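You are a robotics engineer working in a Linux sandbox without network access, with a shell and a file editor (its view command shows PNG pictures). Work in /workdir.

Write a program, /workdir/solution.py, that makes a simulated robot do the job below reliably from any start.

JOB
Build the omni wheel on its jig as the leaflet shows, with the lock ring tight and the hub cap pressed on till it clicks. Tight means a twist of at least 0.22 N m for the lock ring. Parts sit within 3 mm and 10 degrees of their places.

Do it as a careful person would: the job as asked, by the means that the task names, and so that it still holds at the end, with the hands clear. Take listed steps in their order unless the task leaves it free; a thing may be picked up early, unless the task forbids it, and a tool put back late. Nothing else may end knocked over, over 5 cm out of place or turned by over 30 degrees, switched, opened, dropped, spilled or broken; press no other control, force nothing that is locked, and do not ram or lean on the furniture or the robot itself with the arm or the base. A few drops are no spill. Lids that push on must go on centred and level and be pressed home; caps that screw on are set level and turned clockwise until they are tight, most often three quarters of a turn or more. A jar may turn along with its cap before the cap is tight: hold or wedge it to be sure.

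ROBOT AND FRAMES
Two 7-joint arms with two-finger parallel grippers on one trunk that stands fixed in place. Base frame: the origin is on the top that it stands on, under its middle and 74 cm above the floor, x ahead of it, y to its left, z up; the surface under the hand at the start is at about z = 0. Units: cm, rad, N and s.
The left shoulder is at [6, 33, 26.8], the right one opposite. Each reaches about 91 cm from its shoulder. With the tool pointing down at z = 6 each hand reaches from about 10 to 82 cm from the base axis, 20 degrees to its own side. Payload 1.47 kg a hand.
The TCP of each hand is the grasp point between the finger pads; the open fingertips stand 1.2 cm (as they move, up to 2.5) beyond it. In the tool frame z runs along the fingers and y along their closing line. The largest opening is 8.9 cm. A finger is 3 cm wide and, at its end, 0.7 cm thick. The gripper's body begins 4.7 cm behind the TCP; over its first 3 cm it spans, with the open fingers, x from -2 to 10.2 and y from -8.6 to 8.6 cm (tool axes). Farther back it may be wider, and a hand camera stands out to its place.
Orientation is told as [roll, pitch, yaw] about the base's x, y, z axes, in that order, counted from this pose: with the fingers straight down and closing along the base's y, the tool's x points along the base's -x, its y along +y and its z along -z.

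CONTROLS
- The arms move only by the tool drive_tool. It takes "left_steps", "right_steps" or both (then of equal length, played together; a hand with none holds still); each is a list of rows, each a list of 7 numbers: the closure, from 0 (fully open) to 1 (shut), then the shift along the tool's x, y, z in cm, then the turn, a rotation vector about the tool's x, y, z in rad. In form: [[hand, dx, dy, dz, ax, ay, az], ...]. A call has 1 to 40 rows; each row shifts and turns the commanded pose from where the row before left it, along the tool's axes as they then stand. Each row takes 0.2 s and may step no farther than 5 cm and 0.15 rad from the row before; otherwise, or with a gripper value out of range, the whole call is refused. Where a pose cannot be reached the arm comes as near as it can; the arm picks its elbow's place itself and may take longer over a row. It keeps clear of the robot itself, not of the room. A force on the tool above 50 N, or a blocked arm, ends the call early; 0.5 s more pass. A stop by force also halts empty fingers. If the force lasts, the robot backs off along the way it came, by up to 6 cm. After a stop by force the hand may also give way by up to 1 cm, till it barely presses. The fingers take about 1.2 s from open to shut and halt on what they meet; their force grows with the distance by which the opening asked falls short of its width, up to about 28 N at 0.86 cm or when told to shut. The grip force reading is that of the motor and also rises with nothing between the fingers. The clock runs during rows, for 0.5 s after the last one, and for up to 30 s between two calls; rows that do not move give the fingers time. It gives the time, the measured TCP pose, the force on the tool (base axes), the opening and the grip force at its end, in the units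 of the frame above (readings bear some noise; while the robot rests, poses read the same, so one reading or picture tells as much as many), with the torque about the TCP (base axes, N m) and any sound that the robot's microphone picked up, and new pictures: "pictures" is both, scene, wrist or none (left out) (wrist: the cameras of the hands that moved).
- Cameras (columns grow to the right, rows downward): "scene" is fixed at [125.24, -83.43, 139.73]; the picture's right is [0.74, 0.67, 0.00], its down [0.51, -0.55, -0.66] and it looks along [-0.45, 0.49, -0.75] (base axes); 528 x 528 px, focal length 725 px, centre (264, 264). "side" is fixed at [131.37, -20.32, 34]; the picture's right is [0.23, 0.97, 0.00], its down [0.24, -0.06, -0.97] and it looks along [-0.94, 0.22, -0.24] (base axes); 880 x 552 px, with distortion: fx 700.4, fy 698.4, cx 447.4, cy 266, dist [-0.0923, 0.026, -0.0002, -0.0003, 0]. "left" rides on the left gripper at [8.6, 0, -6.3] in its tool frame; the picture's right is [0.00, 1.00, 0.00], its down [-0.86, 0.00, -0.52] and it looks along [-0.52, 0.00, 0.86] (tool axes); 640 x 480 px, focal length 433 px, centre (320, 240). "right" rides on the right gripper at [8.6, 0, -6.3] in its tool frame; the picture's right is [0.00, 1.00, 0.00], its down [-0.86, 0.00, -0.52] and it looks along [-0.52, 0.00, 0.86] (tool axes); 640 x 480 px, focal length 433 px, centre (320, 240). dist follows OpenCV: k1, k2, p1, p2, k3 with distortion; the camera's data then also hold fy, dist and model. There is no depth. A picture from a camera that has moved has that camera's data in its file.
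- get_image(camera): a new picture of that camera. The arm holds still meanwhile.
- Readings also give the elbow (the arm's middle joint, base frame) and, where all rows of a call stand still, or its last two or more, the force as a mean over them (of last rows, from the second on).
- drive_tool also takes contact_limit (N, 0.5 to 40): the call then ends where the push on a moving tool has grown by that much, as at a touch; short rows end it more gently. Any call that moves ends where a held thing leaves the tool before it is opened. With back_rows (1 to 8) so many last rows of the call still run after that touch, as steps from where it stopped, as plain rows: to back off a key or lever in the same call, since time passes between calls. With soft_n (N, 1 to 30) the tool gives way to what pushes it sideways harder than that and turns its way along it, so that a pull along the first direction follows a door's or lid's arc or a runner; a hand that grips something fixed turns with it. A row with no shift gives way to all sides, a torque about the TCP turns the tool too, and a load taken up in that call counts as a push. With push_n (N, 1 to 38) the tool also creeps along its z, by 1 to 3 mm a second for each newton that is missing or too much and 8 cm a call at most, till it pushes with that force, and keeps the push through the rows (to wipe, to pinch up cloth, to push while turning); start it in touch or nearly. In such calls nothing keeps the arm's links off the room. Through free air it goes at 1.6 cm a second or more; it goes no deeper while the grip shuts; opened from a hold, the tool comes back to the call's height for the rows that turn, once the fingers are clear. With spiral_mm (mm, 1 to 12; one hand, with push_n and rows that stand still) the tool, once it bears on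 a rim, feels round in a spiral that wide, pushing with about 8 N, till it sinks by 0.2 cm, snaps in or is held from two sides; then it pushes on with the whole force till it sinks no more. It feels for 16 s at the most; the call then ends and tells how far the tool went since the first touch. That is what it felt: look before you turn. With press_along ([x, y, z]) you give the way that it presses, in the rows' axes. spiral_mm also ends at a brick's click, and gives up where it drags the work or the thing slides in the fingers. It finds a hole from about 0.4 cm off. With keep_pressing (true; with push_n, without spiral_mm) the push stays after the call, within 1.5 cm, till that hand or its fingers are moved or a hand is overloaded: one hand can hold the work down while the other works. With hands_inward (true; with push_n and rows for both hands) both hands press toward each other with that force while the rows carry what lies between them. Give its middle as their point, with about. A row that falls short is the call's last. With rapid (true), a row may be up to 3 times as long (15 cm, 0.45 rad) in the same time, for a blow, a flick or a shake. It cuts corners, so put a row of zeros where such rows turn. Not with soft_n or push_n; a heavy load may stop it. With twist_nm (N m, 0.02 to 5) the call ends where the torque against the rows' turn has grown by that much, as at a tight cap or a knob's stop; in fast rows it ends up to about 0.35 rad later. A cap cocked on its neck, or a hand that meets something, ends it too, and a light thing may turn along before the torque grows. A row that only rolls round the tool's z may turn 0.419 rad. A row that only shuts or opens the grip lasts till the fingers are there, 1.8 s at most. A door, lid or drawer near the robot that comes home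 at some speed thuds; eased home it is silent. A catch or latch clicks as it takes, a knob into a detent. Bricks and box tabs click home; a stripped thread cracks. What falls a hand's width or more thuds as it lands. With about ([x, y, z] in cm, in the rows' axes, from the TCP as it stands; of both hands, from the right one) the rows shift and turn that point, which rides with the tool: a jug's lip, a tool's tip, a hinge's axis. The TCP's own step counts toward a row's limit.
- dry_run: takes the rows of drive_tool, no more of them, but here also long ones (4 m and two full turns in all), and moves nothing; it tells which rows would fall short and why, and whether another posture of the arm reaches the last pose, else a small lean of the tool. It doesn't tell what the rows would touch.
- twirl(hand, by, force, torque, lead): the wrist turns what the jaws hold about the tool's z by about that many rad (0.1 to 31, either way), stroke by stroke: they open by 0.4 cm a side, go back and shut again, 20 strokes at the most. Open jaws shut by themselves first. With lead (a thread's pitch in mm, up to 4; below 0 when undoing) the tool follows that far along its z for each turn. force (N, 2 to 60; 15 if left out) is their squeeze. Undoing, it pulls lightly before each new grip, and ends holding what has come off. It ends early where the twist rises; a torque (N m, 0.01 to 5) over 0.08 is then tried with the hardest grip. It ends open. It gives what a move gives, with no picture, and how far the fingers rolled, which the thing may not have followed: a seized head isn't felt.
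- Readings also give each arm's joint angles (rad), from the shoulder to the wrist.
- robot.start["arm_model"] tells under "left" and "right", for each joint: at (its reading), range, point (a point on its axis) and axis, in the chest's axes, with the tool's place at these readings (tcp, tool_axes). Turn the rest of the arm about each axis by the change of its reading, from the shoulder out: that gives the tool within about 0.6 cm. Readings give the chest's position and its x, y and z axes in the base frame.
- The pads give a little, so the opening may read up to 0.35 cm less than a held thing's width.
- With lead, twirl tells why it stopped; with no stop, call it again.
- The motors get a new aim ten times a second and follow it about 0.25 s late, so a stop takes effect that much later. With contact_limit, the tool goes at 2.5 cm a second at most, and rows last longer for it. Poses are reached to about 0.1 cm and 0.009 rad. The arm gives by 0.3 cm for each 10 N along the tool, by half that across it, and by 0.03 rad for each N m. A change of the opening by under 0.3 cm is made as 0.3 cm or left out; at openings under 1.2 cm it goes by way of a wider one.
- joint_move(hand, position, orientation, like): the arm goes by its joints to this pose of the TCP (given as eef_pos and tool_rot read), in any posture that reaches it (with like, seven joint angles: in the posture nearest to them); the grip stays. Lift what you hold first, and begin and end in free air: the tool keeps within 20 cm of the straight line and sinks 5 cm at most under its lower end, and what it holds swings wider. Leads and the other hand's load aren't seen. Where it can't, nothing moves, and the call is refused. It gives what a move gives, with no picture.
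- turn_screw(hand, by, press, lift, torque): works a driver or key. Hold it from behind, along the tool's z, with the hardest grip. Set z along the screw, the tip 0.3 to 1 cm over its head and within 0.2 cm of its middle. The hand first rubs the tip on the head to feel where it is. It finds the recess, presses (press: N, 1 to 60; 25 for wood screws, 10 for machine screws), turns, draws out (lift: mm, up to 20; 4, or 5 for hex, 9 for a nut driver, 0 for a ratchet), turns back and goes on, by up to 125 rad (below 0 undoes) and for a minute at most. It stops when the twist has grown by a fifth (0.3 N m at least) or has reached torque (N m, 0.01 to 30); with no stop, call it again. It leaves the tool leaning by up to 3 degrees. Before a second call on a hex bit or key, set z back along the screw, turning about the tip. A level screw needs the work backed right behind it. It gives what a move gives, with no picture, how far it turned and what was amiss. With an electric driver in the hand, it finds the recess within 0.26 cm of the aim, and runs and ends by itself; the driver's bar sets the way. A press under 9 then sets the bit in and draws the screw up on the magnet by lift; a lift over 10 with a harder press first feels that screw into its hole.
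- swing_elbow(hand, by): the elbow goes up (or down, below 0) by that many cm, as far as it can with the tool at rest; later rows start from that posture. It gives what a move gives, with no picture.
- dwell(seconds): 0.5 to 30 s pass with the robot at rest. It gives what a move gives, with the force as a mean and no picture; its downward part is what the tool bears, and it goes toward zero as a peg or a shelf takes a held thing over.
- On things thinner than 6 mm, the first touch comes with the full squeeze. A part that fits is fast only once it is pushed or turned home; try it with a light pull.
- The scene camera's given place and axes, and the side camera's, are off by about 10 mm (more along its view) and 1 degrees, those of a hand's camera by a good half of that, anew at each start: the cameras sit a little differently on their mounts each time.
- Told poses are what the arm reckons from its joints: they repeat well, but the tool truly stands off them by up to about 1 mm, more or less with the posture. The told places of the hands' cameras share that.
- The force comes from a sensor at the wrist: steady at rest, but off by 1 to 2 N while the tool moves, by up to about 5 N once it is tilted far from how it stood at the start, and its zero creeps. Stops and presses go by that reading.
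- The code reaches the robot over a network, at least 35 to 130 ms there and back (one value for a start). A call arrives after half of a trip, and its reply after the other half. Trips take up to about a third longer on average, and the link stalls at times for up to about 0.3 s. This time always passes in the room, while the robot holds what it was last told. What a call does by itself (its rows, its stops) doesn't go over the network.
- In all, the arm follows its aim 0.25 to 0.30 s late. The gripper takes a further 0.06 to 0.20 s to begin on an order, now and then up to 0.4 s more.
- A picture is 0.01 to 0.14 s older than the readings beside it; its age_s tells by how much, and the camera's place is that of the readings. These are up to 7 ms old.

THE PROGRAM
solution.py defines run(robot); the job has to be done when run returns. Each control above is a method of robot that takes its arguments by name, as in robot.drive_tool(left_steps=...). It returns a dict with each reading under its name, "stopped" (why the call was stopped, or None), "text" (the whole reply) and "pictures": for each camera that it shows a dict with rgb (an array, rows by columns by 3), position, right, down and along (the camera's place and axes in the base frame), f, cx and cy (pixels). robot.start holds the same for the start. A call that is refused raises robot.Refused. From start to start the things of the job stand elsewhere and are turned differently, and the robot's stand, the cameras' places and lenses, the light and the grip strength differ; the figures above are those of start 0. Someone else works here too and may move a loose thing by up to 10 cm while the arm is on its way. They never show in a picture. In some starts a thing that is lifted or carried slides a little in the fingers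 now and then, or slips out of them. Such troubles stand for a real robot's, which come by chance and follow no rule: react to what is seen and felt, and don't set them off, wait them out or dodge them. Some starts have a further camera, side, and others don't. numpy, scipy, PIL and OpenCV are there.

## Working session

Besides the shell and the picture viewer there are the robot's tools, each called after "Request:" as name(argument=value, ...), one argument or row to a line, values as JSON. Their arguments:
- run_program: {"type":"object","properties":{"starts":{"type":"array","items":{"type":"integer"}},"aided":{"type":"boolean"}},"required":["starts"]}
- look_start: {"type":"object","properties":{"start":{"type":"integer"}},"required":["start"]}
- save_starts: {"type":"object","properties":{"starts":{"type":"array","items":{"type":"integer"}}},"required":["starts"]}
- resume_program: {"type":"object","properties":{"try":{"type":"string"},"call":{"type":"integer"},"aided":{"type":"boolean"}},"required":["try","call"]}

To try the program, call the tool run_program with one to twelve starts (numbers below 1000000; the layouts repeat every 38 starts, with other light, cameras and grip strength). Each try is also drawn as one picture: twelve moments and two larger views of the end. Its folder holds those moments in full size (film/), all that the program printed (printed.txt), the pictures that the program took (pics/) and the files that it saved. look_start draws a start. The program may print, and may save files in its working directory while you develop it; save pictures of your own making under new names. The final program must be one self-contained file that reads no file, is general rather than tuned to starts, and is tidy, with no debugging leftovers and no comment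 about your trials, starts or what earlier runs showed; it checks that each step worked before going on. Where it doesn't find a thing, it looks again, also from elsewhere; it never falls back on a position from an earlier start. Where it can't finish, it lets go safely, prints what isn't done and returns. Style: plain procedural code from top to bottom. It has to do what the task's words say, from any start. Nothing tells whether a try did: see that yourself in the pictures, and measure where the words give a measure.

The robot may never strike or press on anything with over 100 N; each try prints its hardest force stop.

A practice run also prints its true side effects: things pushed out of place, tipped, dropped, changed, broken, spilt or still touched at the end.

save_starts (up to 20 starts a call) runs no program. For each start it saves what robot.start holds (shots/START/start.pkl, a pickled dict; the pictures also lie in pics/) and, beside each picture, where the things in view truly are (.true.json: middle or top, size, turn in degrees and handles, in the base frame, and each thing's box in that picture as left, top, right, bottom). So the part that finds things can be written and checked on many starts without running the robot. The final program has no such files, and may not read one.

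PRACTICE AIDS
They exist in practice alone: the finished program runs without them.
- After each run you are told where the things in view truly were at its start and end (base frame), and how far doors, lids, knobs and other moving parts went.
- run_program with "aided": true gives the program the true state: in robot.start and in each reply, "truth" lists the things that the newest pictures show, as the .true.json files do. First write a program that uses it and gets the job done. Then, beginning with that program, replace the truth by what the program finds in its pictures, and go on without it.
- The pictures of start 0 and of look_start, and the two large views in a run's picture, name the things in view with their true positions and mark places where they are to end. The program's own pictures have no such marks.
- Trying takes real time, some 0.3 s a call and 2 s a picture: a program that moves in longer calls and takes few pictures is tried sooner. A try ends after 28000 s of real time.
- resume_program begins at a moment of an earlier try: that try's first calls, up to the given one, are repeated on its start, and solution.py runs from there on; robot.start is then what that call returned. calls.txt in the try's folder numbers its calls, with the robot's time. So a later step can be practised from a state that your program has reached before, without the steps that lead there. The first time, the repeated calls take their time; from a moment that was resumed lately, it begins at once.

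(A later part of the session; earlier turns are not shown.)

```bash
cd /workdir; cat src/d_arms.py src/e_moves.py
```

```text
# ---------------------------------------------------------------- the arms and what they must keep clear of

SIDE = {"left": -1.0, "right": 1.0}  # the left arm is the mirror image of the right one
OTHER = {"left": "right", "right": "left"}
SHOULDER = np.array([6.0, -33.0, 26.8])
UPPER, FORE, WRIST = np.array([5.25, 0, 29.3]), np.array([-7.75, 0, 34.25]), np.array([-7.6, 0, 24.68])
LIMITS = np.array([(-3.05, 3.05), (-2.02, 2.05), (-3.05, 3.05), (-0.05, 3.15), (-3.05, 3.05), (-1.65, 3.1), (-3.05, 3.05)])
FLIP = np.diag([-1.0, -1.0, 1.0])
OPEN = 8.88
FLIGHT = HUB_HIGH + 0.7  # on their way, the arms and their loads stay above this height
EYE = frame((8.6, 0, -6.3), spin(1, -0.543) @ spin(2, np.pi / 2))

# (link, from, to, radius); links 0 to 3 count from the shoulder, 4 and 5 from the elbow, 6 from the wrist, 7 from the TCP
LINKS = [(0, (0, 0, -23), (0, 0, -12), 5.2), (0, (-7, 0, -23), (-7, 0, -23), 3.2),
         (1, (0, 0, -8), (0, 0, 0), 5.2), (1, (0, 4, 0), (0, 4, 0), 5.2),
         (2, (0, 8, 0), (0, 7, 13), 5.2), (2, (0, 2, 14), (0, 0, 19), 5.0),
         (3, (1, 0, 23), (5.25, 0, 29.3), 5.0), (3, (5.25, 3, 29.3), (5.25, -4, 29.3), 5.0),
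         (4, (0, -7, 0), (-7.75, -6, 10), 4.8), (4, (-7.75, -2, 11), (-7.75, 0, 17), 4.6),
         (5, (-7.75, 0, 20), (-7.75, -6.5, 25), 4.2), (5, (-7.75, -7, 26), (-7.75, -6.5, 34.25), 4.2),
         (5, (-7.75, 0, 34.25), (-7.75, 0, 34.25), 4.4),
         (6, (0, 3, 0), (-4, 1, 0), 4.4), (6, (-7.6, 0, -1), (-7.6, 0, 9), 4.3),
         (7, (0, 0, -12), (0, 0, -12), 4.4), (7, (0, -2.5, -8.3), (0, 2.5, -8.3), 3.6), (7, (-4.6, 0, -12), (-4.6, 0, -12), 2.9),
         (7, (5.5, 0, -11.5), (9.4, 0, -7.5), 2.2)]
MAST = [((0, 0, 1), (0, 0, 5), 5.0), ((-9, 0, 11), (5, 0, 10), 3.5), ((-1, 0, 10), (-16.5, 0, 70), 2.8),
        ((-16.5, 0, 73), (-9, 0, 80), 6.5)]

NOW = {}  # the robot, its last reading, and for each hand its closure and what it holds
ROOM = {}  # name: faces of a convex obstacle, as rows of outward normal and offset


def beads(start, end, radius):
    """A row of balls (x, y, z, radius) that stands in for a capsule."""
    count = int(np.ceil(np.linalg.norm(np.subtract(end, start)) / radius)) + 1
    return np.c_[np.linspace(start, end, count), np.full(count, radius)]


ARM_BALLS = np.vstack([beads(*link[1:]) for link in LINKS])
ARM_LINK = np.concatenate([np.full(len(beads(*link[1:])), link[0]) for link in LINKS])
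MAST_BALLS = np.vstack([beads(*part) for part in MAST])


def mirror(hand):
    return np.diag([1.0, SIDE[hand], 1.0])


def chain(q):
    """Axes and origins of the right arm's links for rows of joint angles; the last of them is the tool."""
    axes = [np.broadcast_to(np.eye(3), (len(q), 3, 3))]
    for joint in range(7):
        axes.append(axes[-1] @ spin(1 if joint % 2 else 2, q[:, joint]))
    axes[7] = axes[7] @ FLIP
    shoulder = np.broadcast_to(SHOULDER, (len(q), 3))
    elbow = shoulder + axes[3] @ UPPER
    wrist = elbow + axes[4] @ FORE
    return np.stack(axes, 1), np.stack([shoulder] * 4 + [elbow] * 2 + [wrist, wrist + axes[6] @ WRIST], 1)


def tool_at(hand, q):
    axes, origins = chain(np.array([q]))
    return frame(mirror(hand) @ origins[0, 7], mirror(hand) @ axes[0, 7] @ mirror(hand))


def arm_balls(hand, q, extra=np.zeros((0, 4))):
    """The arm's balls for rows of joint angles; extra balls ride with the tool."""
    axes, origins = chain(np.atleast_2d(q))
    balls = np.vstack([ARM_BALLS, extra * [1, SIDE[hand], 1, 1]])
    link = np.r_[ARM_LINK, np.full(len(extra), 7)]
    centres = (np.einsum("nbij,bj->nbi", axes[:, link], balls[:, :3]) + origins[:, link]) @ mirror(hand)
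    return centres, balls[:, 3], link


def solve(hand, pose, rolls):
    """Joint angles that reach the pose, nan where none do; rolls are turns of the last joint off its plainest angle."""
    tool = mirror(hand) @ pose[:3, :3] @ mirror(hand) @ FLIP
    reach = mirror(hand) @ pose[:3, 3] - SHOULDER
    seen = reach @ tool
    q7 = np.tile(wrap(rolls - np.arctan2(-seen[1], -seen[0])), 4)
    swing, lean = np.repeat([1, 1, -1, -1], len(rolls)), np.repeat([1, -1, 1, -1], len(rolls))
    r6 = tool @ spin(2, -q7)
    line = reach - r6 @ WRIST
    far = np.linalg.norm(line, axis=1)
    line /= far[:, None]
    with np.errstate(invalid="ignore", divide="ignore"):
        bend = np.arccos((far ** 2 - UPPER @ UPPER - FORE @ FORE) / (2 * np.linalg.norm(UPPER) * np.linalg.norm(FORE)))
        q4 = bend + np.arctan2(UPPER[0], UPPER[2]) - np.arctan2(FORE[0], FORE[2])
        flat = UPPER + spin(1, q4) @ FORE
        slant = np.arctan2(flat[:, 0], flat[:, 2])
        skew = (line * r6[:, :, 1]).sum(1)
        across = (r6[:, :, 1] - skew[:, None] * line) / np.sqrt(1 - skew ** 2)[:, None]
        part = -skew / np.sqrt(1 - skew ** 2) / np.tan(q4 - slant)
        below = part[:, None] * across + (swing * np.sqrt(1 - part ** 2))[:, None] * np.cross(line, across)
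    r3 = np.stack([below, np.cross(line, below), line], 2) @ spin(1, -slant)
    q2 = lean * np.arccos(np.clip(r3[:, 2, 2], -1, 1))
    q1 = np.arctan2(lean * r3[:, 1, 2], lean * r3[:, 0, 2])
    q3 = np.arctan2(lean * r3[:, 2, 1], -lean * r3[:, 2, 0])
    rest = np.swapaxes(r3 @ spin(1, q4), 1, 2) @ r6
    q5, q6 = np.arctan2(-rest[:, 0, 1], rest[:, 1, 1]), np.arctan2(-rest[:, 2, 0], rest[:, 2, 2])
    return np.c_[q1, q2, q3, q4, q5, q6, q7]


def prism(pose, points, grow=0.0):
    """Faces of the upright prism round these points of a thing."""
    points = apply(pose, points)
    normals = np.vstack([spin(2, heading(pose) + np.arange(12) * np.pi / 6)[:, :, 0], (0, 0, 1)])
    return np.c_[normals, (points @ normals.T).max(0) + grow * (1 - normals[:, 2])]


def gap_to(faces, centres, radii):
    return ((centres @ faces[:, :3].T - faces[:, 3]).max(-1) - radii).min(-1)


def gap_between(centres, radii, balls):
    far = cdist(centres.reshape(-1, 3), balls[:, :3]) - balls[:, 3]
    return (far.min(1).reshape(centres.shape[:2]) - radii).min(1)


def joints(hand):
    return np.array(NOW["reading"][hand + "_joint angles"], float)


def standing(hand, q=None, links=7):
    centres, radii, link = arm_balls(hand, joints(hand) if q is None else q)
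    return np.c_[centres[0], radii][link <= links]


def hand_balls(width, load=None):
    """Balls for the fingers at this opening and for a load, given as (kind, pose in the tool's frame)."""
    tip = tip_reach(width)
    balls = [(x, s * (width / 2 + r - 0.1), tip - back, r) for x in (-1.1, 0, 1.1) for s in (-1, 1)
             for back, r in ((0.45, 0.45), (1.4, 0.55), (2.8, 0.8))]
    balls += [(0, s * (width / 2 + out), tip - back, r) for s in (-1, 1) for out, back, r in ((1.3, 4.6, 1.5), (2.4, 6.4, 1.8))]
    if load:
        corners = apply(load[1], corners_of(load[0]))
        ways = Rotation.random(20, random_state=0).apply((0, 0, 1))
        balls += [(*corner, 0.3) for corner in corners[np.unique((corners @ ways.T).argmax(0))]]
    return np.array(balls)


def leeway(hand, q, extra, ignore=(), floor=0.0, other_links=7):
    """By how much each row of joint angles clears the room and the robot, beyond the margins that are due."""
    centres, radii, link = arm_balls(hand, q, extra)
    moving = link >= 2
    body, size = centres[:, moving], radii[moving]
    gaps = [(body[..., 2] - size).min(1) - floor, gap_between(body, size, MAST_BALLS) - 0.8,
            gap_between(body, size, standing(OTHER[hand], links=other_links)) - (2.6 if other_links else 2.4)]
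    gaps += [gap_to(faces, body, size) for name, faces in ROOM.items() if name not in ignore]
    for outer, inner in ((link >= 6, link <= 3), (link == 5, link <= 1)):
        far = np.linalg.norm(centres[:, outer, None] - centres[:, None, inner], axis=3)
        gaps.append((far - radii[outer, None] - radii[inner]).min((1, 2)) - 0.5)
    return np.min(gaps, 0)


def posture(hand, poses, extra, ignore=(), floor=0.0):
    """The most comfortable way to reach all these poses: (cost, joint angles for each), or (inf, None)."""
    rolls = np.r_[np.arange(-8, 9) * 0.02, np.arange(0.2, 2 * np.pi - 0.19, 0.06)]
    q = [solve(hand, poses[0], rolls)]
    for pose in poses[1:]:
        same = solve(hand, pose, rolls)
        twin = same.reshape(2, 2, -1, 7)[:, ::-1].reshape(-1, 7)  # the upper arm may lean through the upright on the way
        q.append(np.where((np.abs(twin - q[-1]).sum(1) < np.abs(same - q[-1]).sum(1))[:, None], twin, same))
    q = np.stack(q, 1)
    inside = np.minimum(q - LIMITS[:, 0], LIMITS[:, 1] - q).min((1, 2))
    q = q[(inside > 0.06) & (np.abs(np.diff(q, axis=1)).max((1, 2), initial=0) < 1.2) & (q[..., 3].min(1) > 0.52)]
    if len(q) == 0:
        return np.inf, None
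    inside = np.minimum(q - LIMITS[:, 0], LIMITS[:, 1] - q).min((1, 2))
    cost = (np.abs(q[..., 2]).max(1) + 0.5 * np.abs(q[..., 4]).max(1) + 4 * np.maximum(0.35 - inside, 0)
            + 3 * np.maximum(0.8 - q[..., 3].min(1), 0) + 3 * np.maximum(0.4 - q[..., 5].min(1), 0)
            + 0.06 * np.abs(q[:, 0] - joints(hand)).sum(1))
    order = np.argsort(cost)[:60]
    best = (np.inf, None)
    for some in (order[:4], order[4::2]):
        if len(some) == 0 or best[0] < cost[order[0]] + 0.3:
            break
        rows = q[some].reshape(-1, 7)
        gap = leeway(hand, rows, extra, ignore, floor, 0).reshape(len(some), -1).min(1)
        wide = leeway(hand, rows, extra[:0], set(ROOM) - {"leaflet", "wall"}, -9, 0).reshape(len(some), -1).min(1)
        total = np.where(gap > 0, cost[some] + 0.5 * np.maximum(3 - wide, 0), np.inf)
        if total.min() < best[0]:
            best = (total.min(), q[some[total.argmin()]])
    return best


def route(hand, goal, extra):
    """Way points in joint space from where the arm is to the goal, as well clear of the room and the robot as may be."""
    start = joints(hand)
    ends = np.array([start, goal])
    at_ends = leeway(hand, ends, extra, floor=FLIGHT)
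    if at_ends[1] < -0.7:
        raise Blocked(f"there is no room for the {hand} arm")
    weights = np.array([1, 1.2, 0.7, 0.8, 0.4, 0.4, 0.15])
    overhead = [np.r_[q[0], -0.45, 0, 1.1, 0, np.pi - 0.65, q[6]] for q in ends] + [goal]

    def spare(q, margin):
        needed = np.minimum((at_ends - 0.2 + 4 * cdist(q * weights, ends * weights)).min(1), margin)
        return leeway(hand, q, extra, floor=FLIGHT) - needed

    def free(a, b, margin):
        return spare(np.linspace(a, b, int(np.linalg.norm((b - a) * weights) / 0.025) + 2), margin).min() >= 0

    for spread, margin in ((0.15, 2.0), (0.35, 1.2), (0.7, min(0.3, at_ends.min() - 0.15))):
        if free(start, goal, margin):
            return [goal]
        nodes = start + DICE.uniform(-0.3, 1.3, (260, 1)).clip(0, 1) * (goal - start)
        nodes += DICE.normal(0, spread, nodes.shape) * DICE.uniform(0.3, 1, (260, 1))
        nodes[::3, 1], nodes[::3, 3] = DICE.uniform(-0.7, 0.7, 87), DICE.uniform(0.8, 2.3, 87)
        nodes[::3, 5] = np.pi - nodes[::3, 1] - nodes[::3, 3]
        nodes = nodes.clip(LIMITS[:, 0] + 0.1, LIMITS[:, 1] - 0.1)
        nodes = np.vstack([ends, nodes[spare(nodes, margin) > 0.5]])
        length = cdist(nodes * weights, nodes * weights) + 0.2
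        good = set()
        for _ in range(200):
            total, before = dijkstra(length, indices=1, return_predecessors=True)
            if not np.isfinite(total[0]):
                break
            path = [0]
            while path[-1] != 1:
                path.append(before[path[-1]])
            for a, b in zip(path, path[1:]):
                if (a, b) not in good and not free(nodes[a], nodes[b], margin):
                    length[a, b] = length[b, a] = 0
                    break
                good.add((a, b))
            else:
                return list(nodes[path[1:]])
        if all(free(a, b, margin) for a, b in zip([start] + overhead, overhead)):
            return overhead
    raise Blocked(f"no free way for the {hand} arm")
# ---------------------------------------------------------------- moving and looking

def order(control, **arguments):
    """Calls one of the robot's controls and keeps its readings; gives the reason if it was stopped."""
    try:
        reply = getattr(NOW["robot"], control)(**arguments)
    except NOW["robot"].Refused as refusal:
        raise Blocked(f"{control} was refused: {refusal}")
    NOW["reading"] = {**NOW["reading"], **reply}
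    NOW["heard"] += str(reply.get("heard", ""))
    if reply["stopped"] or control == "twirl" or "push_n" in arguments:
        for hand in HANDS:
            NOW[hand]["aim"] = tool(hand)
    if "left the tool" in str(reply["stopped"]):
        raise Trouble("it slipped out of the fingers")
    return reply["stopped"]


def tool(hand):
    reading = NOW["reading"]
    turn = Rotation.from_euler("xyz", reading[hand + "_tool_rot"]).as_matrix()
    return frame(reading[hand + "_eef_pos"], turn) @ DOWN


def opening(hand):
    return NOW["reading"][hand + "_grip_width"]


def roll(hand):
    """How far the tool is turned about its z from the middle of the last joint's range."""
    return SIDE[hand] * joints(hand)[6]


def rows_to(hand, start, goal, pace):
    move = between(start, goal)
    count = int(max(1, np.ceil(np.linalg.norm(move[:3]) / pace), np.ceil(np.linalg.norm(move[3:]) / 0.13)))
    steps = [Rotation.from_rotvec(-move[3:] * k / count).apply(move[:3] / count) for k in range(count)]
    return [[float(x) for x in (NOW[hand]["closure"], *step, *move[3:] / count)] for step in steps]


def drive(hand, rows, **options):
    for first in range(0, len(rows), 40):
        if order("drive_tool", **{hand + "_steps": rows[first:first + 40]}, **options):
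            break
    return NOW["reading"]["stopped"]


def glide(hand, goal, pace=2.5, **options):
    """Moves the tool in a straight line to this pose; tells whether it met something on the way."""
    for _ in range(2):
        start, NOW[hand]["aim"] = NOW[hand]["aim"], goal
        stopped = drive(hand, rows_to(hand, start, goal, pace), **options)
        if stopped and not options:
            raise Blocked(stopped)
        off = between(tool(hand), goal)
        if stopped or np.linalg.norm(off[:3]) < 0.25 and np.linalg.norm(off[3:]) < 0.025:
            return bool(stopped)
        NOW[hand]["aim"] = tool(hand)
    if np.linalg.norm(off[:3]) > 0.6:
        raise Blocked(f"the {hand} hand fell short")
    return False


def rise(hand, height):
    glide(hand, shift(z=height) @ NOW[hand]["aim"])


def set_jaws(hand, width):
    NOW[hand]["closure"] = float(np.clip(1 - width / OPEN, 0, 1))
    drive(hand, [[NOW[hand]["closure"]] + [0.0] * 6] * 2)


def hop(hand, q, stride):
    """Moves by the joints in legs no longer than the stride; a leg that the robot refuses is cut shorter."""
    start = joints(hand)
    for leg in np.linspace(start, q, int(np.abs(q - start)[:6].max() / stride) + 2 + 2 * (stride < 0.5))[1:]:
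        pose = tool_at(hand, leg)
        angles = Rotation.from_matrix((pose @ DOWN)[:3, :3]).as_euler("xyz")
        try:
            order("joint_move", hand=hand, position=pose[:3, 3].tolist(), orientation=angles.tolist(), like=leg.tolist())
        except Blocked:
            if stride < 0.5:
                raise
            hop(hand, leg, 0.3)
        if NOW["reading"]["stopped"]:
            raise Blocked(NOW["reading"]["stopped"])
        NOW[hand]["aim"] = pose


def follow(hand, goal):
    for point in route(hand, goal, hand_balls(opening(hand), NOW[hand]["load"])):
        hop(hand, point, 0.9)


def folds(hand):
    return np.array([(q1, q2, 0, q4, 0, np.pi - q2 - q4, 1.6 * np.sign(joints(hand)[6])) for q1 in np.arange(-2.4, 2.41, 0.2)
                     for q2, q4 in ((-0.45, 1.1), (-0.45, 1.75), (-0.1, 2.0), (0.2, 1.8))])


def make_room(hand, postures):
    """Folds the other arm away unless it is well clear of these postures and of the way there; gives the gap at them."""
    other = OTHER[hand]
    areas = [arm_balls(hand, q, hand_balls(OPEN))[:2] for q in (postures, np.linspace(joints(hand), postures[0], 8))]

    def gaps(q):
        return np.array([gap_between(*area, standing(other, q)[ARM_LINK >= 2]).min() for area in areas])

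    def room(q):
        there, on_the_way = gaps(q)
        return min(there, 7) + min(there, on_the_way, 14)

    if gaps(joints(other)).min() < 6:
        options = folds(other)[leeway(other, folds(other), hand_balls(OPEN), floor=12) > 1]
        merit = np.array([room(q) + 0.1 * min(apart(tool_at(other, q), tool_at(hand, postures[-1])), 70)
                          - 1.5 * np.abs(q - joints(other))[:6].sum() for q in options])
        for q in options[np.argsort(-merit)[:6]]:
            if room(q) > room(joints(other)) + 1:
                with contextlib.suppress(Blocked):
                    follow(other, q)
                    break
    return gaps(joints(other))[0]


def travel(hand, postures, width=None):
    """Goes to the first of these postures, with the other arm out of the way of them all.

    Given a width, the jaws narrow to it before setting out or widen to it on arrival.
    """
    NOW["busy"] = hand
    if width and width < opening(hand) - 0.15:
        set_jaws(hand, width)
    if make_room(hand, postures) < 3.5:  # this arm may itself be what hems the other one in
        make_room(OTHER[hand], folds(OTHER[hand])[::4])
        make_room(hand, postures)
    follow(hand, postures[0])
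    if width and abs(width - opening(hand)) > 0.15:
        set_jaws(hand, width)


def shot_of(reading, name):
    """A picture with its camera's data; "depth" tells how far off the robot itself is at each pixel."""
    picture = reading["pictures"][name]
    axes = Rotation.from_matrix(np.c_[picture["right"], picture["down"], picture["along"]]).as_matrix()
    shot = {"rgb": picture["rgb"], "camera": frame(picture["position"], axes), "name": name,
            "focal": np.array([picture["f"], picture.get("fy", picture["f"])]), "dist": picture.get("dist", (0, 0)),
            "centre": np.array([picture["cx"], picture["cy"]]) - 0.5,
            "depth": np.full(picture["rgb"].shape[:2], 255, np.uint8)}
    eye = camera(shot)
    balls = [MAST_BALLS, *(standing(hand, links=5 if hand == name else 7) for hand in HANDS)]
    balls = np.vstack(balls + [(*(SHOULDER * [1, SIDE[hand], 0]), 7.0) for hand in HANDS])
    ring = turned([(1.0, 0.0)], 16)
    for ball in balls[np.argsort(-distance(shot, balls[:, :3]))]:
        sight = ball[:3] - eye[:3, 3]
        if sight @ eye[:3, 2] > max(ball[3], 0.45 * np.linalg.norm(sight)):
            facing = Rotation.align_vectors([sight], [(0, 0, 1)])[0]
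            rim = project(shot, ball[:3] + facing.apply(ring * ball[3] * 1.1), eye)
            paint(shot["depth"], rim, int(distance(shot, ball[:3])) - 1)
    for hand in HANDS:
        for finger in finger_shapes(opening(hand)):
            corners = apply(tool(hand), finger)
            if ((corners - eye[:3, 3]) @ eye[:3, 2]).min() > 1:
                paint(shot["depth"], project(shot, corners, eye), 0)
    return shot


def look(name):
    if name in HANDS:
        order("dwell", seconds=0.5)
    order("get_image", camera=name)
    return shot_of(NOW["reading"], name)


def view(hand, point, far, yaws):
    """Points the hand's camera at a point, with the first of these turns of the tool that the arm can reach."""
    back = shift(*-apply(EYE, (0, 0, far)))
    for tilt in (0.0, 0.3, -0.3, 0.6, -0.6):
        for yaw in yaws:
            pose = shift(*point, yaw) @ DOWN @ leaning(tilt) @ back
            _, postures = posture(hand, [pose], hand_balls(OPEN), floor=FLIGHT + 1)
            if postures is not None:
                with contextlib.suppress(Blocked):
                    travel(hand, postures, OPEN)
                    return look(hand)
    return None
```

```bash
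cd /workdir; cat src/f_find.py; cat devrun.py
```

```text
# ---------------------------------------------------------------- finding things

SEEN = {kind: [] for kind in SHAPES}  # where things not yet built in were last seen: (score, pose); over 1 if from close by
BUILT = {}  # name: (kind, pose) of the jig and of the parts on it
COMPASS = np.arange(12) * np.pi / 6
ABOUT = np.array([0, 0.3, -0.3, 0.6, -0.6])
ASKEW = 3.0  # the height noted for a part whose attitude is not known


def pieces(kind, pose, swell=1.0):
    return [apply(pose, piece * swell) for piece in SHAPES[kind]]


def screens_for(kind):
    """What may be mistaken for a loose part of this kind."""
    alike = {"hub": ("jig",), "grooved plate": ("jig",), "roller": ("roller",)}.get(kind, ())
    return [NOW["leaflet"]] + [piece for other, pose in BUILT.values() if other in alike for piece in pieces(other, pose, 1.1)]


def hiding(name=None):
    """What may hide a part: the leaflet and the wheel, save for the part of this name."""
    return [NOW["leaflet"]] + [piece for other, part in BUILT.items() if other != name for piece in pieces(*part, 1.03)]


def note(shot):
    """Brings what is known of the loose things up to date with a picture."""
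    close = shot["name"] in HANDS
    eye = camera(shot)
    middle, reach = (shift(*(eye[:2, 3] + 20 * eye[:2, 2])), 20 + eye[2, 3]) if close else (shift(35, 0), 70)

    def in_view(pose):
        corners = apply(pose, oblong(2, 2, 0, 2))
        return apart(pose, middle) < reach - 3 and visible(shot, corners[None], [NOW["leaflet"]]).all()

    for kind in SHAPES:
        if kind not in BUILT:
            level = shift(z=BOARD_TOP + ROLLER_R) if kind == "roller" else np.eye(4)
            new = [(score + close, pose) for score, pose in spot(shot, kind, level @ middle, reach, screens_for(kind)) if score > 0.45]
            if close:
                SEEN[kind] = new + [old for old in SEEN[kind] if not in_view(old[1]) and all(apart(old[1], p) > 3 for _, p in new)]
            else:
                SEEN[kind] += [one for one in new if all(apart(one[1], pose) > 4 for _, pose in SEEN[kind])]


def furnish(wanted=None, place=None, sure=1.65):
    """Enters what stands on the table as obstacles, except for the wanted part at its place."""
    for name in [name for name in ROOM if name[0] in ("loose", "built")]:
        del ROOM[name]
    for kind, sightings in SEEN.items():
        for i, (score, pose) in enumerate(sightings):
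            if score > sure and not (kind == wanted and (kind != "roller" or apart(pose, place) < 2.2)):
                ROOM["loose", kind, i] = prism(pose, corners_of(kind), -0.5 if kind == "roller" else 0.0)
    for name, (kind, pose) in BUILT.items():
        for top in {piece[:, 2].max() for piece in SHAPES[kind]} - {0.0}:
            ROOM["built", name, top] = prism(pose, np.vstack([piece for piece in SHAPES[kind] if piece[:, 2].max() == top]), 0.2)


def obstacles(group):
    return [name for name in ROOM if name[0] == group]


def fence(leaflet, margin):
    """Enters the leaflet and the wall behind it as obstacles."""
    NOW["leaflet"] = apply(leaflet, LEAFLET * (1.02 + 0.02 * margin))
    face = leaflet @ LEAFLET_FACE
    ROOM["leaflet"] = np.vstack([prism(leaflet, LEAFLET), np.r_[face[:3, 2], face[:3, 2] @ face[:3, 3]]]) + [0, 0, 0, margin]
    back, arms = leaflet[:3, 1], NOW["arms at start"]
    ROOM["wall"] = -np.array([np.r_[back, max(back @ leaflet[:3, 3] + 13.5 - margin, (arms[:, :3] @ back + arms[:, 3]).max() + 0.5)]])


def fixed_views():
    return [look(name) for name in NOW["robot"].start["pictures"] if name not in HANDS]


def turning_views():
    """Pictures all round from both hands, each raised and turned on the spot."""
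    for hand in HANDS:
        with contextlib.suppress(Trouble):
            rise(hand, max(1.0, 36 - tool(hand)[2, 3]))
            for angle in np.copysign(1, roll(hand)) * np.array([2.5, 1.5, 0.5, -0.5, -1.5, -2.5]):
                glide(hand, tool(hand) @ shift(yaw=angle - roll(hand)))
                yield look(hand)
    yield from fixed_views()


def find_leaflet(shots):
    """Fences the leaflet off if one of these pictures shows it; a picture from a hand counts for more."""
    found = [(shot["name"] in HANDS, score, pose) for shot in shots for score, pose in [spot_leaflet(shot)] if score > 0.42]
    if found:
        close, _, pose = max(found, key=lambda item: 0.2 * item[0] + item[1])
        fence(pose, 1.5 if close else 4.0)
        return close, pose


def wider_views(middle):
    """Further and further looks for something that was not found: from the fixed cameras, then from all over the table."""
    yield
    for shot in fixed_views():
        note(shot)
    yield
    spots = [shift(x, y) for x in (8, 30, 52, 76) for y in (-66, -44, -22, 0, 22, 44, 66)]
    for place in [middle] + sorted(spots, key=lambda place: apart(place, middle)):
        if min(gap_to(ROOM[name], place[None, :3, 3], 0) for name in ("wall", "leaflet")) > 0:
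            hand = "left" if place[1, 3] > 0 else "right"
            furnish()
            outward = np.arctan2(place[1, 3] + 33 * SIDE[hand], place[0, 3] - 6)
            shot = view(hand, place[:3, 3] * [1, 1, 0], 38, outward + np.array([0.7, -0.7, 1.4, -1.4, 2.2, -2.2, 3.1]))
            for shot in [shot] + fixed_views()[:1] if shot else []:
                note(shot)
            yield


def views_round(point, far):
    """Pictures of a point from three sides, by whichever hand gets there."""
    furnish()
    for hand in sorted(NOW["ready"], key=lambda hand: hand != NOW["busy"]):
        turns = np.copysign(1, roll(hand)) * np.array([2.0, 0.0, -2.0]) + DICE.uniform(-0.3, 0.3)
        shots = [view(hand, point, far, yaw + ABOUT) for yaw in heading(tool(hand) @ DOWN) + roll(hand) - turns]
        shots = [shot for shot in shots if shot]
        if len(shots) >= 2:
            return shots
    raise Trouble("no hand gets a look at it")


def resting(kind, pose):
    """Whether the part stands upright on the table, or a roller lies level on the table or its board."""
    levels = ROLLER_R + np.array([0, BOARD_TOP]) if kind == "roller" else np.zeros(1)
    return np.abs(pose[2, 3] - levels).min() < 0.35 and pose[2, 2] > (0.96 if kind == "hub cap" else 0.997)


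def remember(kind, pose):
    """Notes a place at which the part is to be looked for first."""
    if resting(kind, pose):
        pose = shift(*pose[:2, 3], pose[2, 3] * (kind == "roller"), heading(pose))
    SEEN[kind].append((4.0, pose))


def forget(kind, pose):
    SEEN[kind] = [(score, other) for score, other in SEEN[kind] if kind == "roller" and apart(other, pose) > 2.2]


def doubt(kind, place):
    """Marks what was seen at this place as perhaps lying askew, by raising it off the table."""
    SEEN[kind] = [(score, shift(*pose[:2, 3], ASKEW) if apart(pose, place) < 2.2 and resting(kind, pose) else pose)
                  for score, pose in SEEN[kind]]


def examine(kind, guess):
    """The pose, in any attitude, of a part that has fallen near the guess."""
    known = [("roller", pose) for score, pose in SEEN["roller"] if score > 1.65 and resting("roller", pose)]
    alike = screens_for(kind) + [piece for part in known if kind == "roller" for piece in pieces(*part, 1.2)]
    if kind == "hub":  # it shows well against the jig's black base
        alike.pop()
    first = point = np.r_[guess[:2, 3], 2.0]
    for _ in range(6):
        shots = views_round(point, 38 if point is first else 24)
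        for shot in shots:
            note(shot)
        pose, share = search(shots, kind, point, alike, hiding()[1:])
        if pose is None:
            break
        pose = shift(z=max(0.0, -lowest(kind, pose))) @ pose
        middle = apply(pose, middle_of(kind))
        if point is first or np.linalg.norm(middle - point) > 5:
            point = middle
        elif share < (0.45 if kind == "grooved plate" else 0.62):
            alike, point = alike + pieces(kind, pose, 1.3), first
        elif kind == "roller":
            return shift(*middle, heading(pose)) @ leaning(-np.arcsin(pose[2, 0]))
        elif kind == "hub cap" and not bore_shows(shots, pose):
            return fit(shots, kind, turned_over(kind, pose), freedom(kind, 0.5, 0.5, 0.1), hiding())[0]
        else:  # the ring and the grooved plate look alike from both sides
            upward = {"lock ring": guess[:3, 2] + [0, 0, 0.5], "grooved plate": np.array([0, 0, 1])}.get(kind, pose[:3, 2])
            return pose if pose[:3, 2] @ upward > 0 else turned_over(kind, pose)
    SEEN[kind].append((1.0, guess))
    raise Trouble("it is not to be seen there")


def places(kind):
    """Places where a thing may be, the likeliest first; a place counts for less each time that it is tried."""
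    tried = []
    middle = next((pose for _, pose in SEEN[kind]), BUILT["jig"][1] if BUILT else shift(35, 0))
    for _ in wider_views(middle):
        for _ in range(12):
            merit = [score - min(3.0, 0.5 * sum(apart(pose, old) < 3 for old in tried)) for score, pose in SEEN[kind]]
            if max(merit, default=0) < 0.45:
                break
            tried.append(SEEN[kind].pop(int(np.argmax(merit)))[1])
            yield tried[-1]


def locate(shot, kind, guess):
    """The exact pose of a loose part near the guess, or None."""
    found = [(score - 0.02 * apart(pose, guess), pose) for score, pose in spot(shot, kind, guess, 13, screens_for(kind)) if score > 0.35]
    screens = hiding()
    for _, pose in sorted(found, key=lambda item: -item[0])[:2]:
        pose = snap(shot, kind, pose, 1.0, 0.08 if "plate" in kind else PERIOD[kind] / 2, screens)
        pose, share = fit_round([shot], kind, pose, freedom(kind, 1.0, 1.0 * (kind == "roller"), 0.0, 0.2), screens, (8, 5, 3, 2.5))
        if share > SURE[kind]:
            return pose


def calibrate(hand, jig):
    """Measures the jig from four sides, and with it how the hand's camera sits on its mount."""
    outward = np.arctan2(jig[1, 3] + 33 * SIDE[hand], jig[0, 3] - 6)
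    shots, sense = [], -np.copysign(1, roll(hand))
    for turn, ahead, aside, far in ((0.8, 3, 5, 21), (2.3, -2, -5, 25), (-2.3, 3, -5, 20), (-0.8, -2, 5, 23)):
        yaw = outward + sense * turn
        shot = view(hand, apply(shift(*jig[:2, 3], 0, yaw), (ahead, aside, 0)), far, yaw + ABOUT)
        if shot:
            shots.append(shot)
    if len(shots) >= 3:
        pose, share = fit(shots, "jig", jig, [1, 1, 0.02, 0.004, 0.004, 0.1], spans=(24, 18, 12, 8, 5, 3, 2.5), mount=True)
        if share > SURE["jig"]:
            for shot in shots:
                note(shot)
            NOW["ready"].append(hand)
            return shift(*pose[:3, 3], heading(pose))
    MOUNT[hand] = np.zeros(6)


def survey(robot):
    """Finds the leaflet and the jig, and makes the hands' cameras exact."""
    NOW.update(robot=robot, reading=robot.start, heard="", busy=None, ready=[])
    for hand in HANDS:
        NOW[hand] = {"closure": 0.0, "load": None, "aim": tool(hand), "setbacks": 0}
        ROOM[hand] = prism(shift(6, -33 * SIDE[hand]), turned([(6.6, 1.3)]))
    NOW["arms at start"] = np.vstack([standing(hand) for hand in HANDS])
    shots = [shot_of(robot.start, name) for name in robot.start["pictures"]]
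    leaflet = find_leaflet(shots) or next(filter(None, (find_leaflet([shot]) for shot in turning_views())), None)
    if not leaflet:
        raise Trouble("the leaflet is nowhere to be seen")
    for shot in sorted(shots, key=lambda shot: shot["name"] != "scene"):
        note(shot)
    for guess in places("jig"):
        hands = sorted(HANDS, key=lambda hand: abs(apart(guess, shift(6, -33 * SIDE[hand])) - 45))
        shot = view(hands[0], guess[:3, 3], 32, sorted(COMPASS, key=lambda yaw: abs(wrap(yaw - heading(tool(hands[0]) @ DOWN)))))
        found = spot(shot, "jig", guess, 12, [NOW["leaflet"]]) if shot else []
        jig = calibrate(hands[0], found[0][1]) if found and found[0][0] > 0.6 else None
        if jig is not None:
            break
    else:
        raise Trouble("the jig is nowhere to be seen")
    BUILT["jig"], SEEN["jig"], NOW["origin"] = ("jig", jig), [], jig
    furnish()
    face = leaflet[1] @ LEAFLET_FACE
    shot = view(hands[0], apply(face, (0, 3, 12)), 28, heading(face) + np.pi / 2 + ABOUT)
    find_leaflet([shot] if shot else [])
    calibrate(hands[1], jig)
import glob,pickle,json,sys,traceback,time as _time
for _f in sorted(glob.glob(globals().get('SRC','/workdir/src')+'/*.py')): exec(compile(open(_f).read(),_f,'exec'))
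np.set_printoptions(precision=2,suppress=True,linewidth=170)
_JM=[]; _N=[0,0]; _T0=_time.time()
def V(p): return between(np.eye(4),p)
def P4(p): return '(%.2f %.2f %.2f y%.1f t%.1f)'%(*p[:3,3],np.degrees(heading(p)),np.degrees(np.arccos(np.clip(abs(p[2,2]),0,1))))
_LOG=open('log.txt','w')
def log(*a): _print(f'[{_N[1]} t={NOW["reading"]["clock"]:.0f} r={_time.time()-_T0:.0f}]',*a,flush=True,file=_LOG)
_print=print
def print(*a,**k): _print(f'[{_N[1]}]',*a,**k); log('!!',*a)
_look=look; _order=order; _fit=fit
def look(name):
    s=_look(name); _N[0]+=1; s['n']=_N[0]
    d={k:v for k,v in s.items() if k not in('rgb','depth')}
    d['rgb']=cv2.imencode('.png',s['rgb'])[1]; d['hid']=cv2.imencode('.png',s['depth'])[1]
    d['reading']={k:v for k,v in NOW['reading'].items() if k!='pictures'}; d['mount']=MOUNT[s['name']].copy(); d['call']=_N[1]
    d['state']=dict(SEEN=SEEN,BUILT=BUILT,ROOM=ROOM,MOUNT=MOUNT,NOW={k:v for k,v in NOW.items() if k not in('robot','reading')})
    pickle.dump(d,open(f's{_N[0]:03d}.pkl','wb')); return s
def order(control,**a):
    _N[1]+=1
    if control=='joint_move':
        h=a['hand']; rec=dict(n=_N[1],hand=h,q0=joints(h),q1=np.array(a['like']),other=joints(OTHER[h]),w=opening(h),load=NOW[h]['load'],room=dict(ROOM),ok=True); _JM.append(rec)
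    try: return _order(control,**a)
    except Trouble as e:
        if 'refused' in str(e):
            _N[1]-=1
            if control=='joint_move': rec['ok']=False; log('refused',h,rec['q0'],rec['q1'],rec['other'])
        raise
    finally:
        r=NOW['reading']
        if control!='get_image':
            t=[l for l in r['text'].split('chest axes')[-1].split('\n')[1:]+r['text'].split('right_elbow')[-1].split('chest position')[0].split('\n')[1:] if l and 'joints allow' not in l and 'stops so far' not in l]
            h=a.get('hand') or ('left' if 'left_steps' in a else 'right')
            if t or 'push_n' in a: log('   ',control,{k:v for k,v in a.items() if k in('push_n','twist_nm','spiral_mm','contact_limit')},P4(tool(h)),'F',r[h+'_wrist_force'],'T',r[h+'_ft_torque'],' | '.join(t).replace('the force on the tool changed by as much as was asked','touch').split('; the commanded')[0][:200])
def truth(name): return [t for t in NOW['reading'].get('truth',[]) if t['name']=={'hub':'wheel hub'}.get(name,name)]
def fit(shots,kind,pose,slack,*a,**k):
    p,sh=_fit(shots,kind,pose,slack,*a,**k); T=truth(kind); o=''
    if T:
        t=min(T,key=lambda t:np.hypot(t['centre'][0]-p[0,3],t['centre'][1]-p[1,3])); z=t['centre'][2] if kind=='roller' else t['foot_top_z'][0]
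        o='  err %.2f %.2f %.2f'%(p[0,3]-t['centre'][0],p[1,3]-t['centre'][1],p[2,3]-z)+(' yaw %.0f'%np.degrees(wrap(heading(p)-np.radians(t['yaw']),PERIOD[kind]/(1+(kind=='roller')))) if PERIOD[kind] else '')+(' tilt %s'%t['tilt'] if t['tilt'] not in(0,90) else '')
    if sys._getframe(1).f_code.co_name not in('polish','<genexpr>','seen_in_hand'): log('  fit',sys._getframe(1).f_code.co_name,kind,[s.get('n') for s in shots],P4(p),'%.2f'%sh,o,MOUNT[shots[0]['name']]*[1,1,1,57,57,57] if k.get('mount') else '')
    return p,sh
def _wrap(name,show):
    f=globals()[name]
    def g(*a,**k):
        r=f(*a,**k); log(name,show(r,*a)); return r
    globals()[name]=g
_wrap('plan_grip',lambda r,kind,pose,*a:f'{kind} {P4(pose)} {r[0]} lean {upright_lean(np.linalg.inv(r[1])):.2f} direct {r[4]} q {r[3][-1]}')
def TR(kind,p):
    m=apply(p,middle_of(kind)); T=sorted(truth(kind),key=lambda t:np.linalg.norm(m-t['centre']))
    return f"mid {m} tilt {np.degrees(np.arccos(np.clip(p[2,2],-1,1))):.0f} truth {[(t['centre'],t['tilt']) for t in T[:1]]}"
_wrap('hunt',lambda r,s,v,k,*a:f'{k} {r[0]:.2f} {TR(k,r[1])}')
_wrap('polish',lambda r,s,k,*a:f'{k} {[x["n"] for x in s]} {r[1]:.2f} {TR(k,r[0])}')
_wrap('examine',lambda r,k,*a:f'{k} {TR(k,r)}')
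_wrap('let_go',lambda r,h,*a:f'{P4(r)} up {r[2,2]:.2f} tool {P4(tool(h))}')
_wrap('fit_round',lambda r,s,k,*a:f'{k} {[x["n"] for x in s]} {P4(r[0])} {r[1]:.2f} {TR(k,r[0])} {[t["yaw"] for t in truth(k)][:1]}')
_wrap('seen_in_hand',lambda r,h,s,*a:f'{r[1]:.2f} {a}')
_wrap('fence',lambda r,p,d:f'{P4(p)} {d}')
_wrap('check_load',lambda r,h,s:f'{between(NOW[h]["gripped"][0],NOW[h]["load"][1])} w {opening(h)}')
_wrap('bring',lambda r,h:f'{P4(r)} part {P4(tool(h)@NOW[h]["load"][1])} q {joints(h)}')
_wrap('mount',lambda r,k:f'=========== {k} done')
_wrap('judge',lambda r,s,n,k,seat:f'{n} {r[1]} {None if r[0] is None else between(seat,r[0])}')
_run=run
def run(robot):
    try: _run(robot)
    except Exception: traceback.print_exc(file=sys.stdout)
    log('end'); pickle.dump(_JM,open('jm.pkl','wb'))
```

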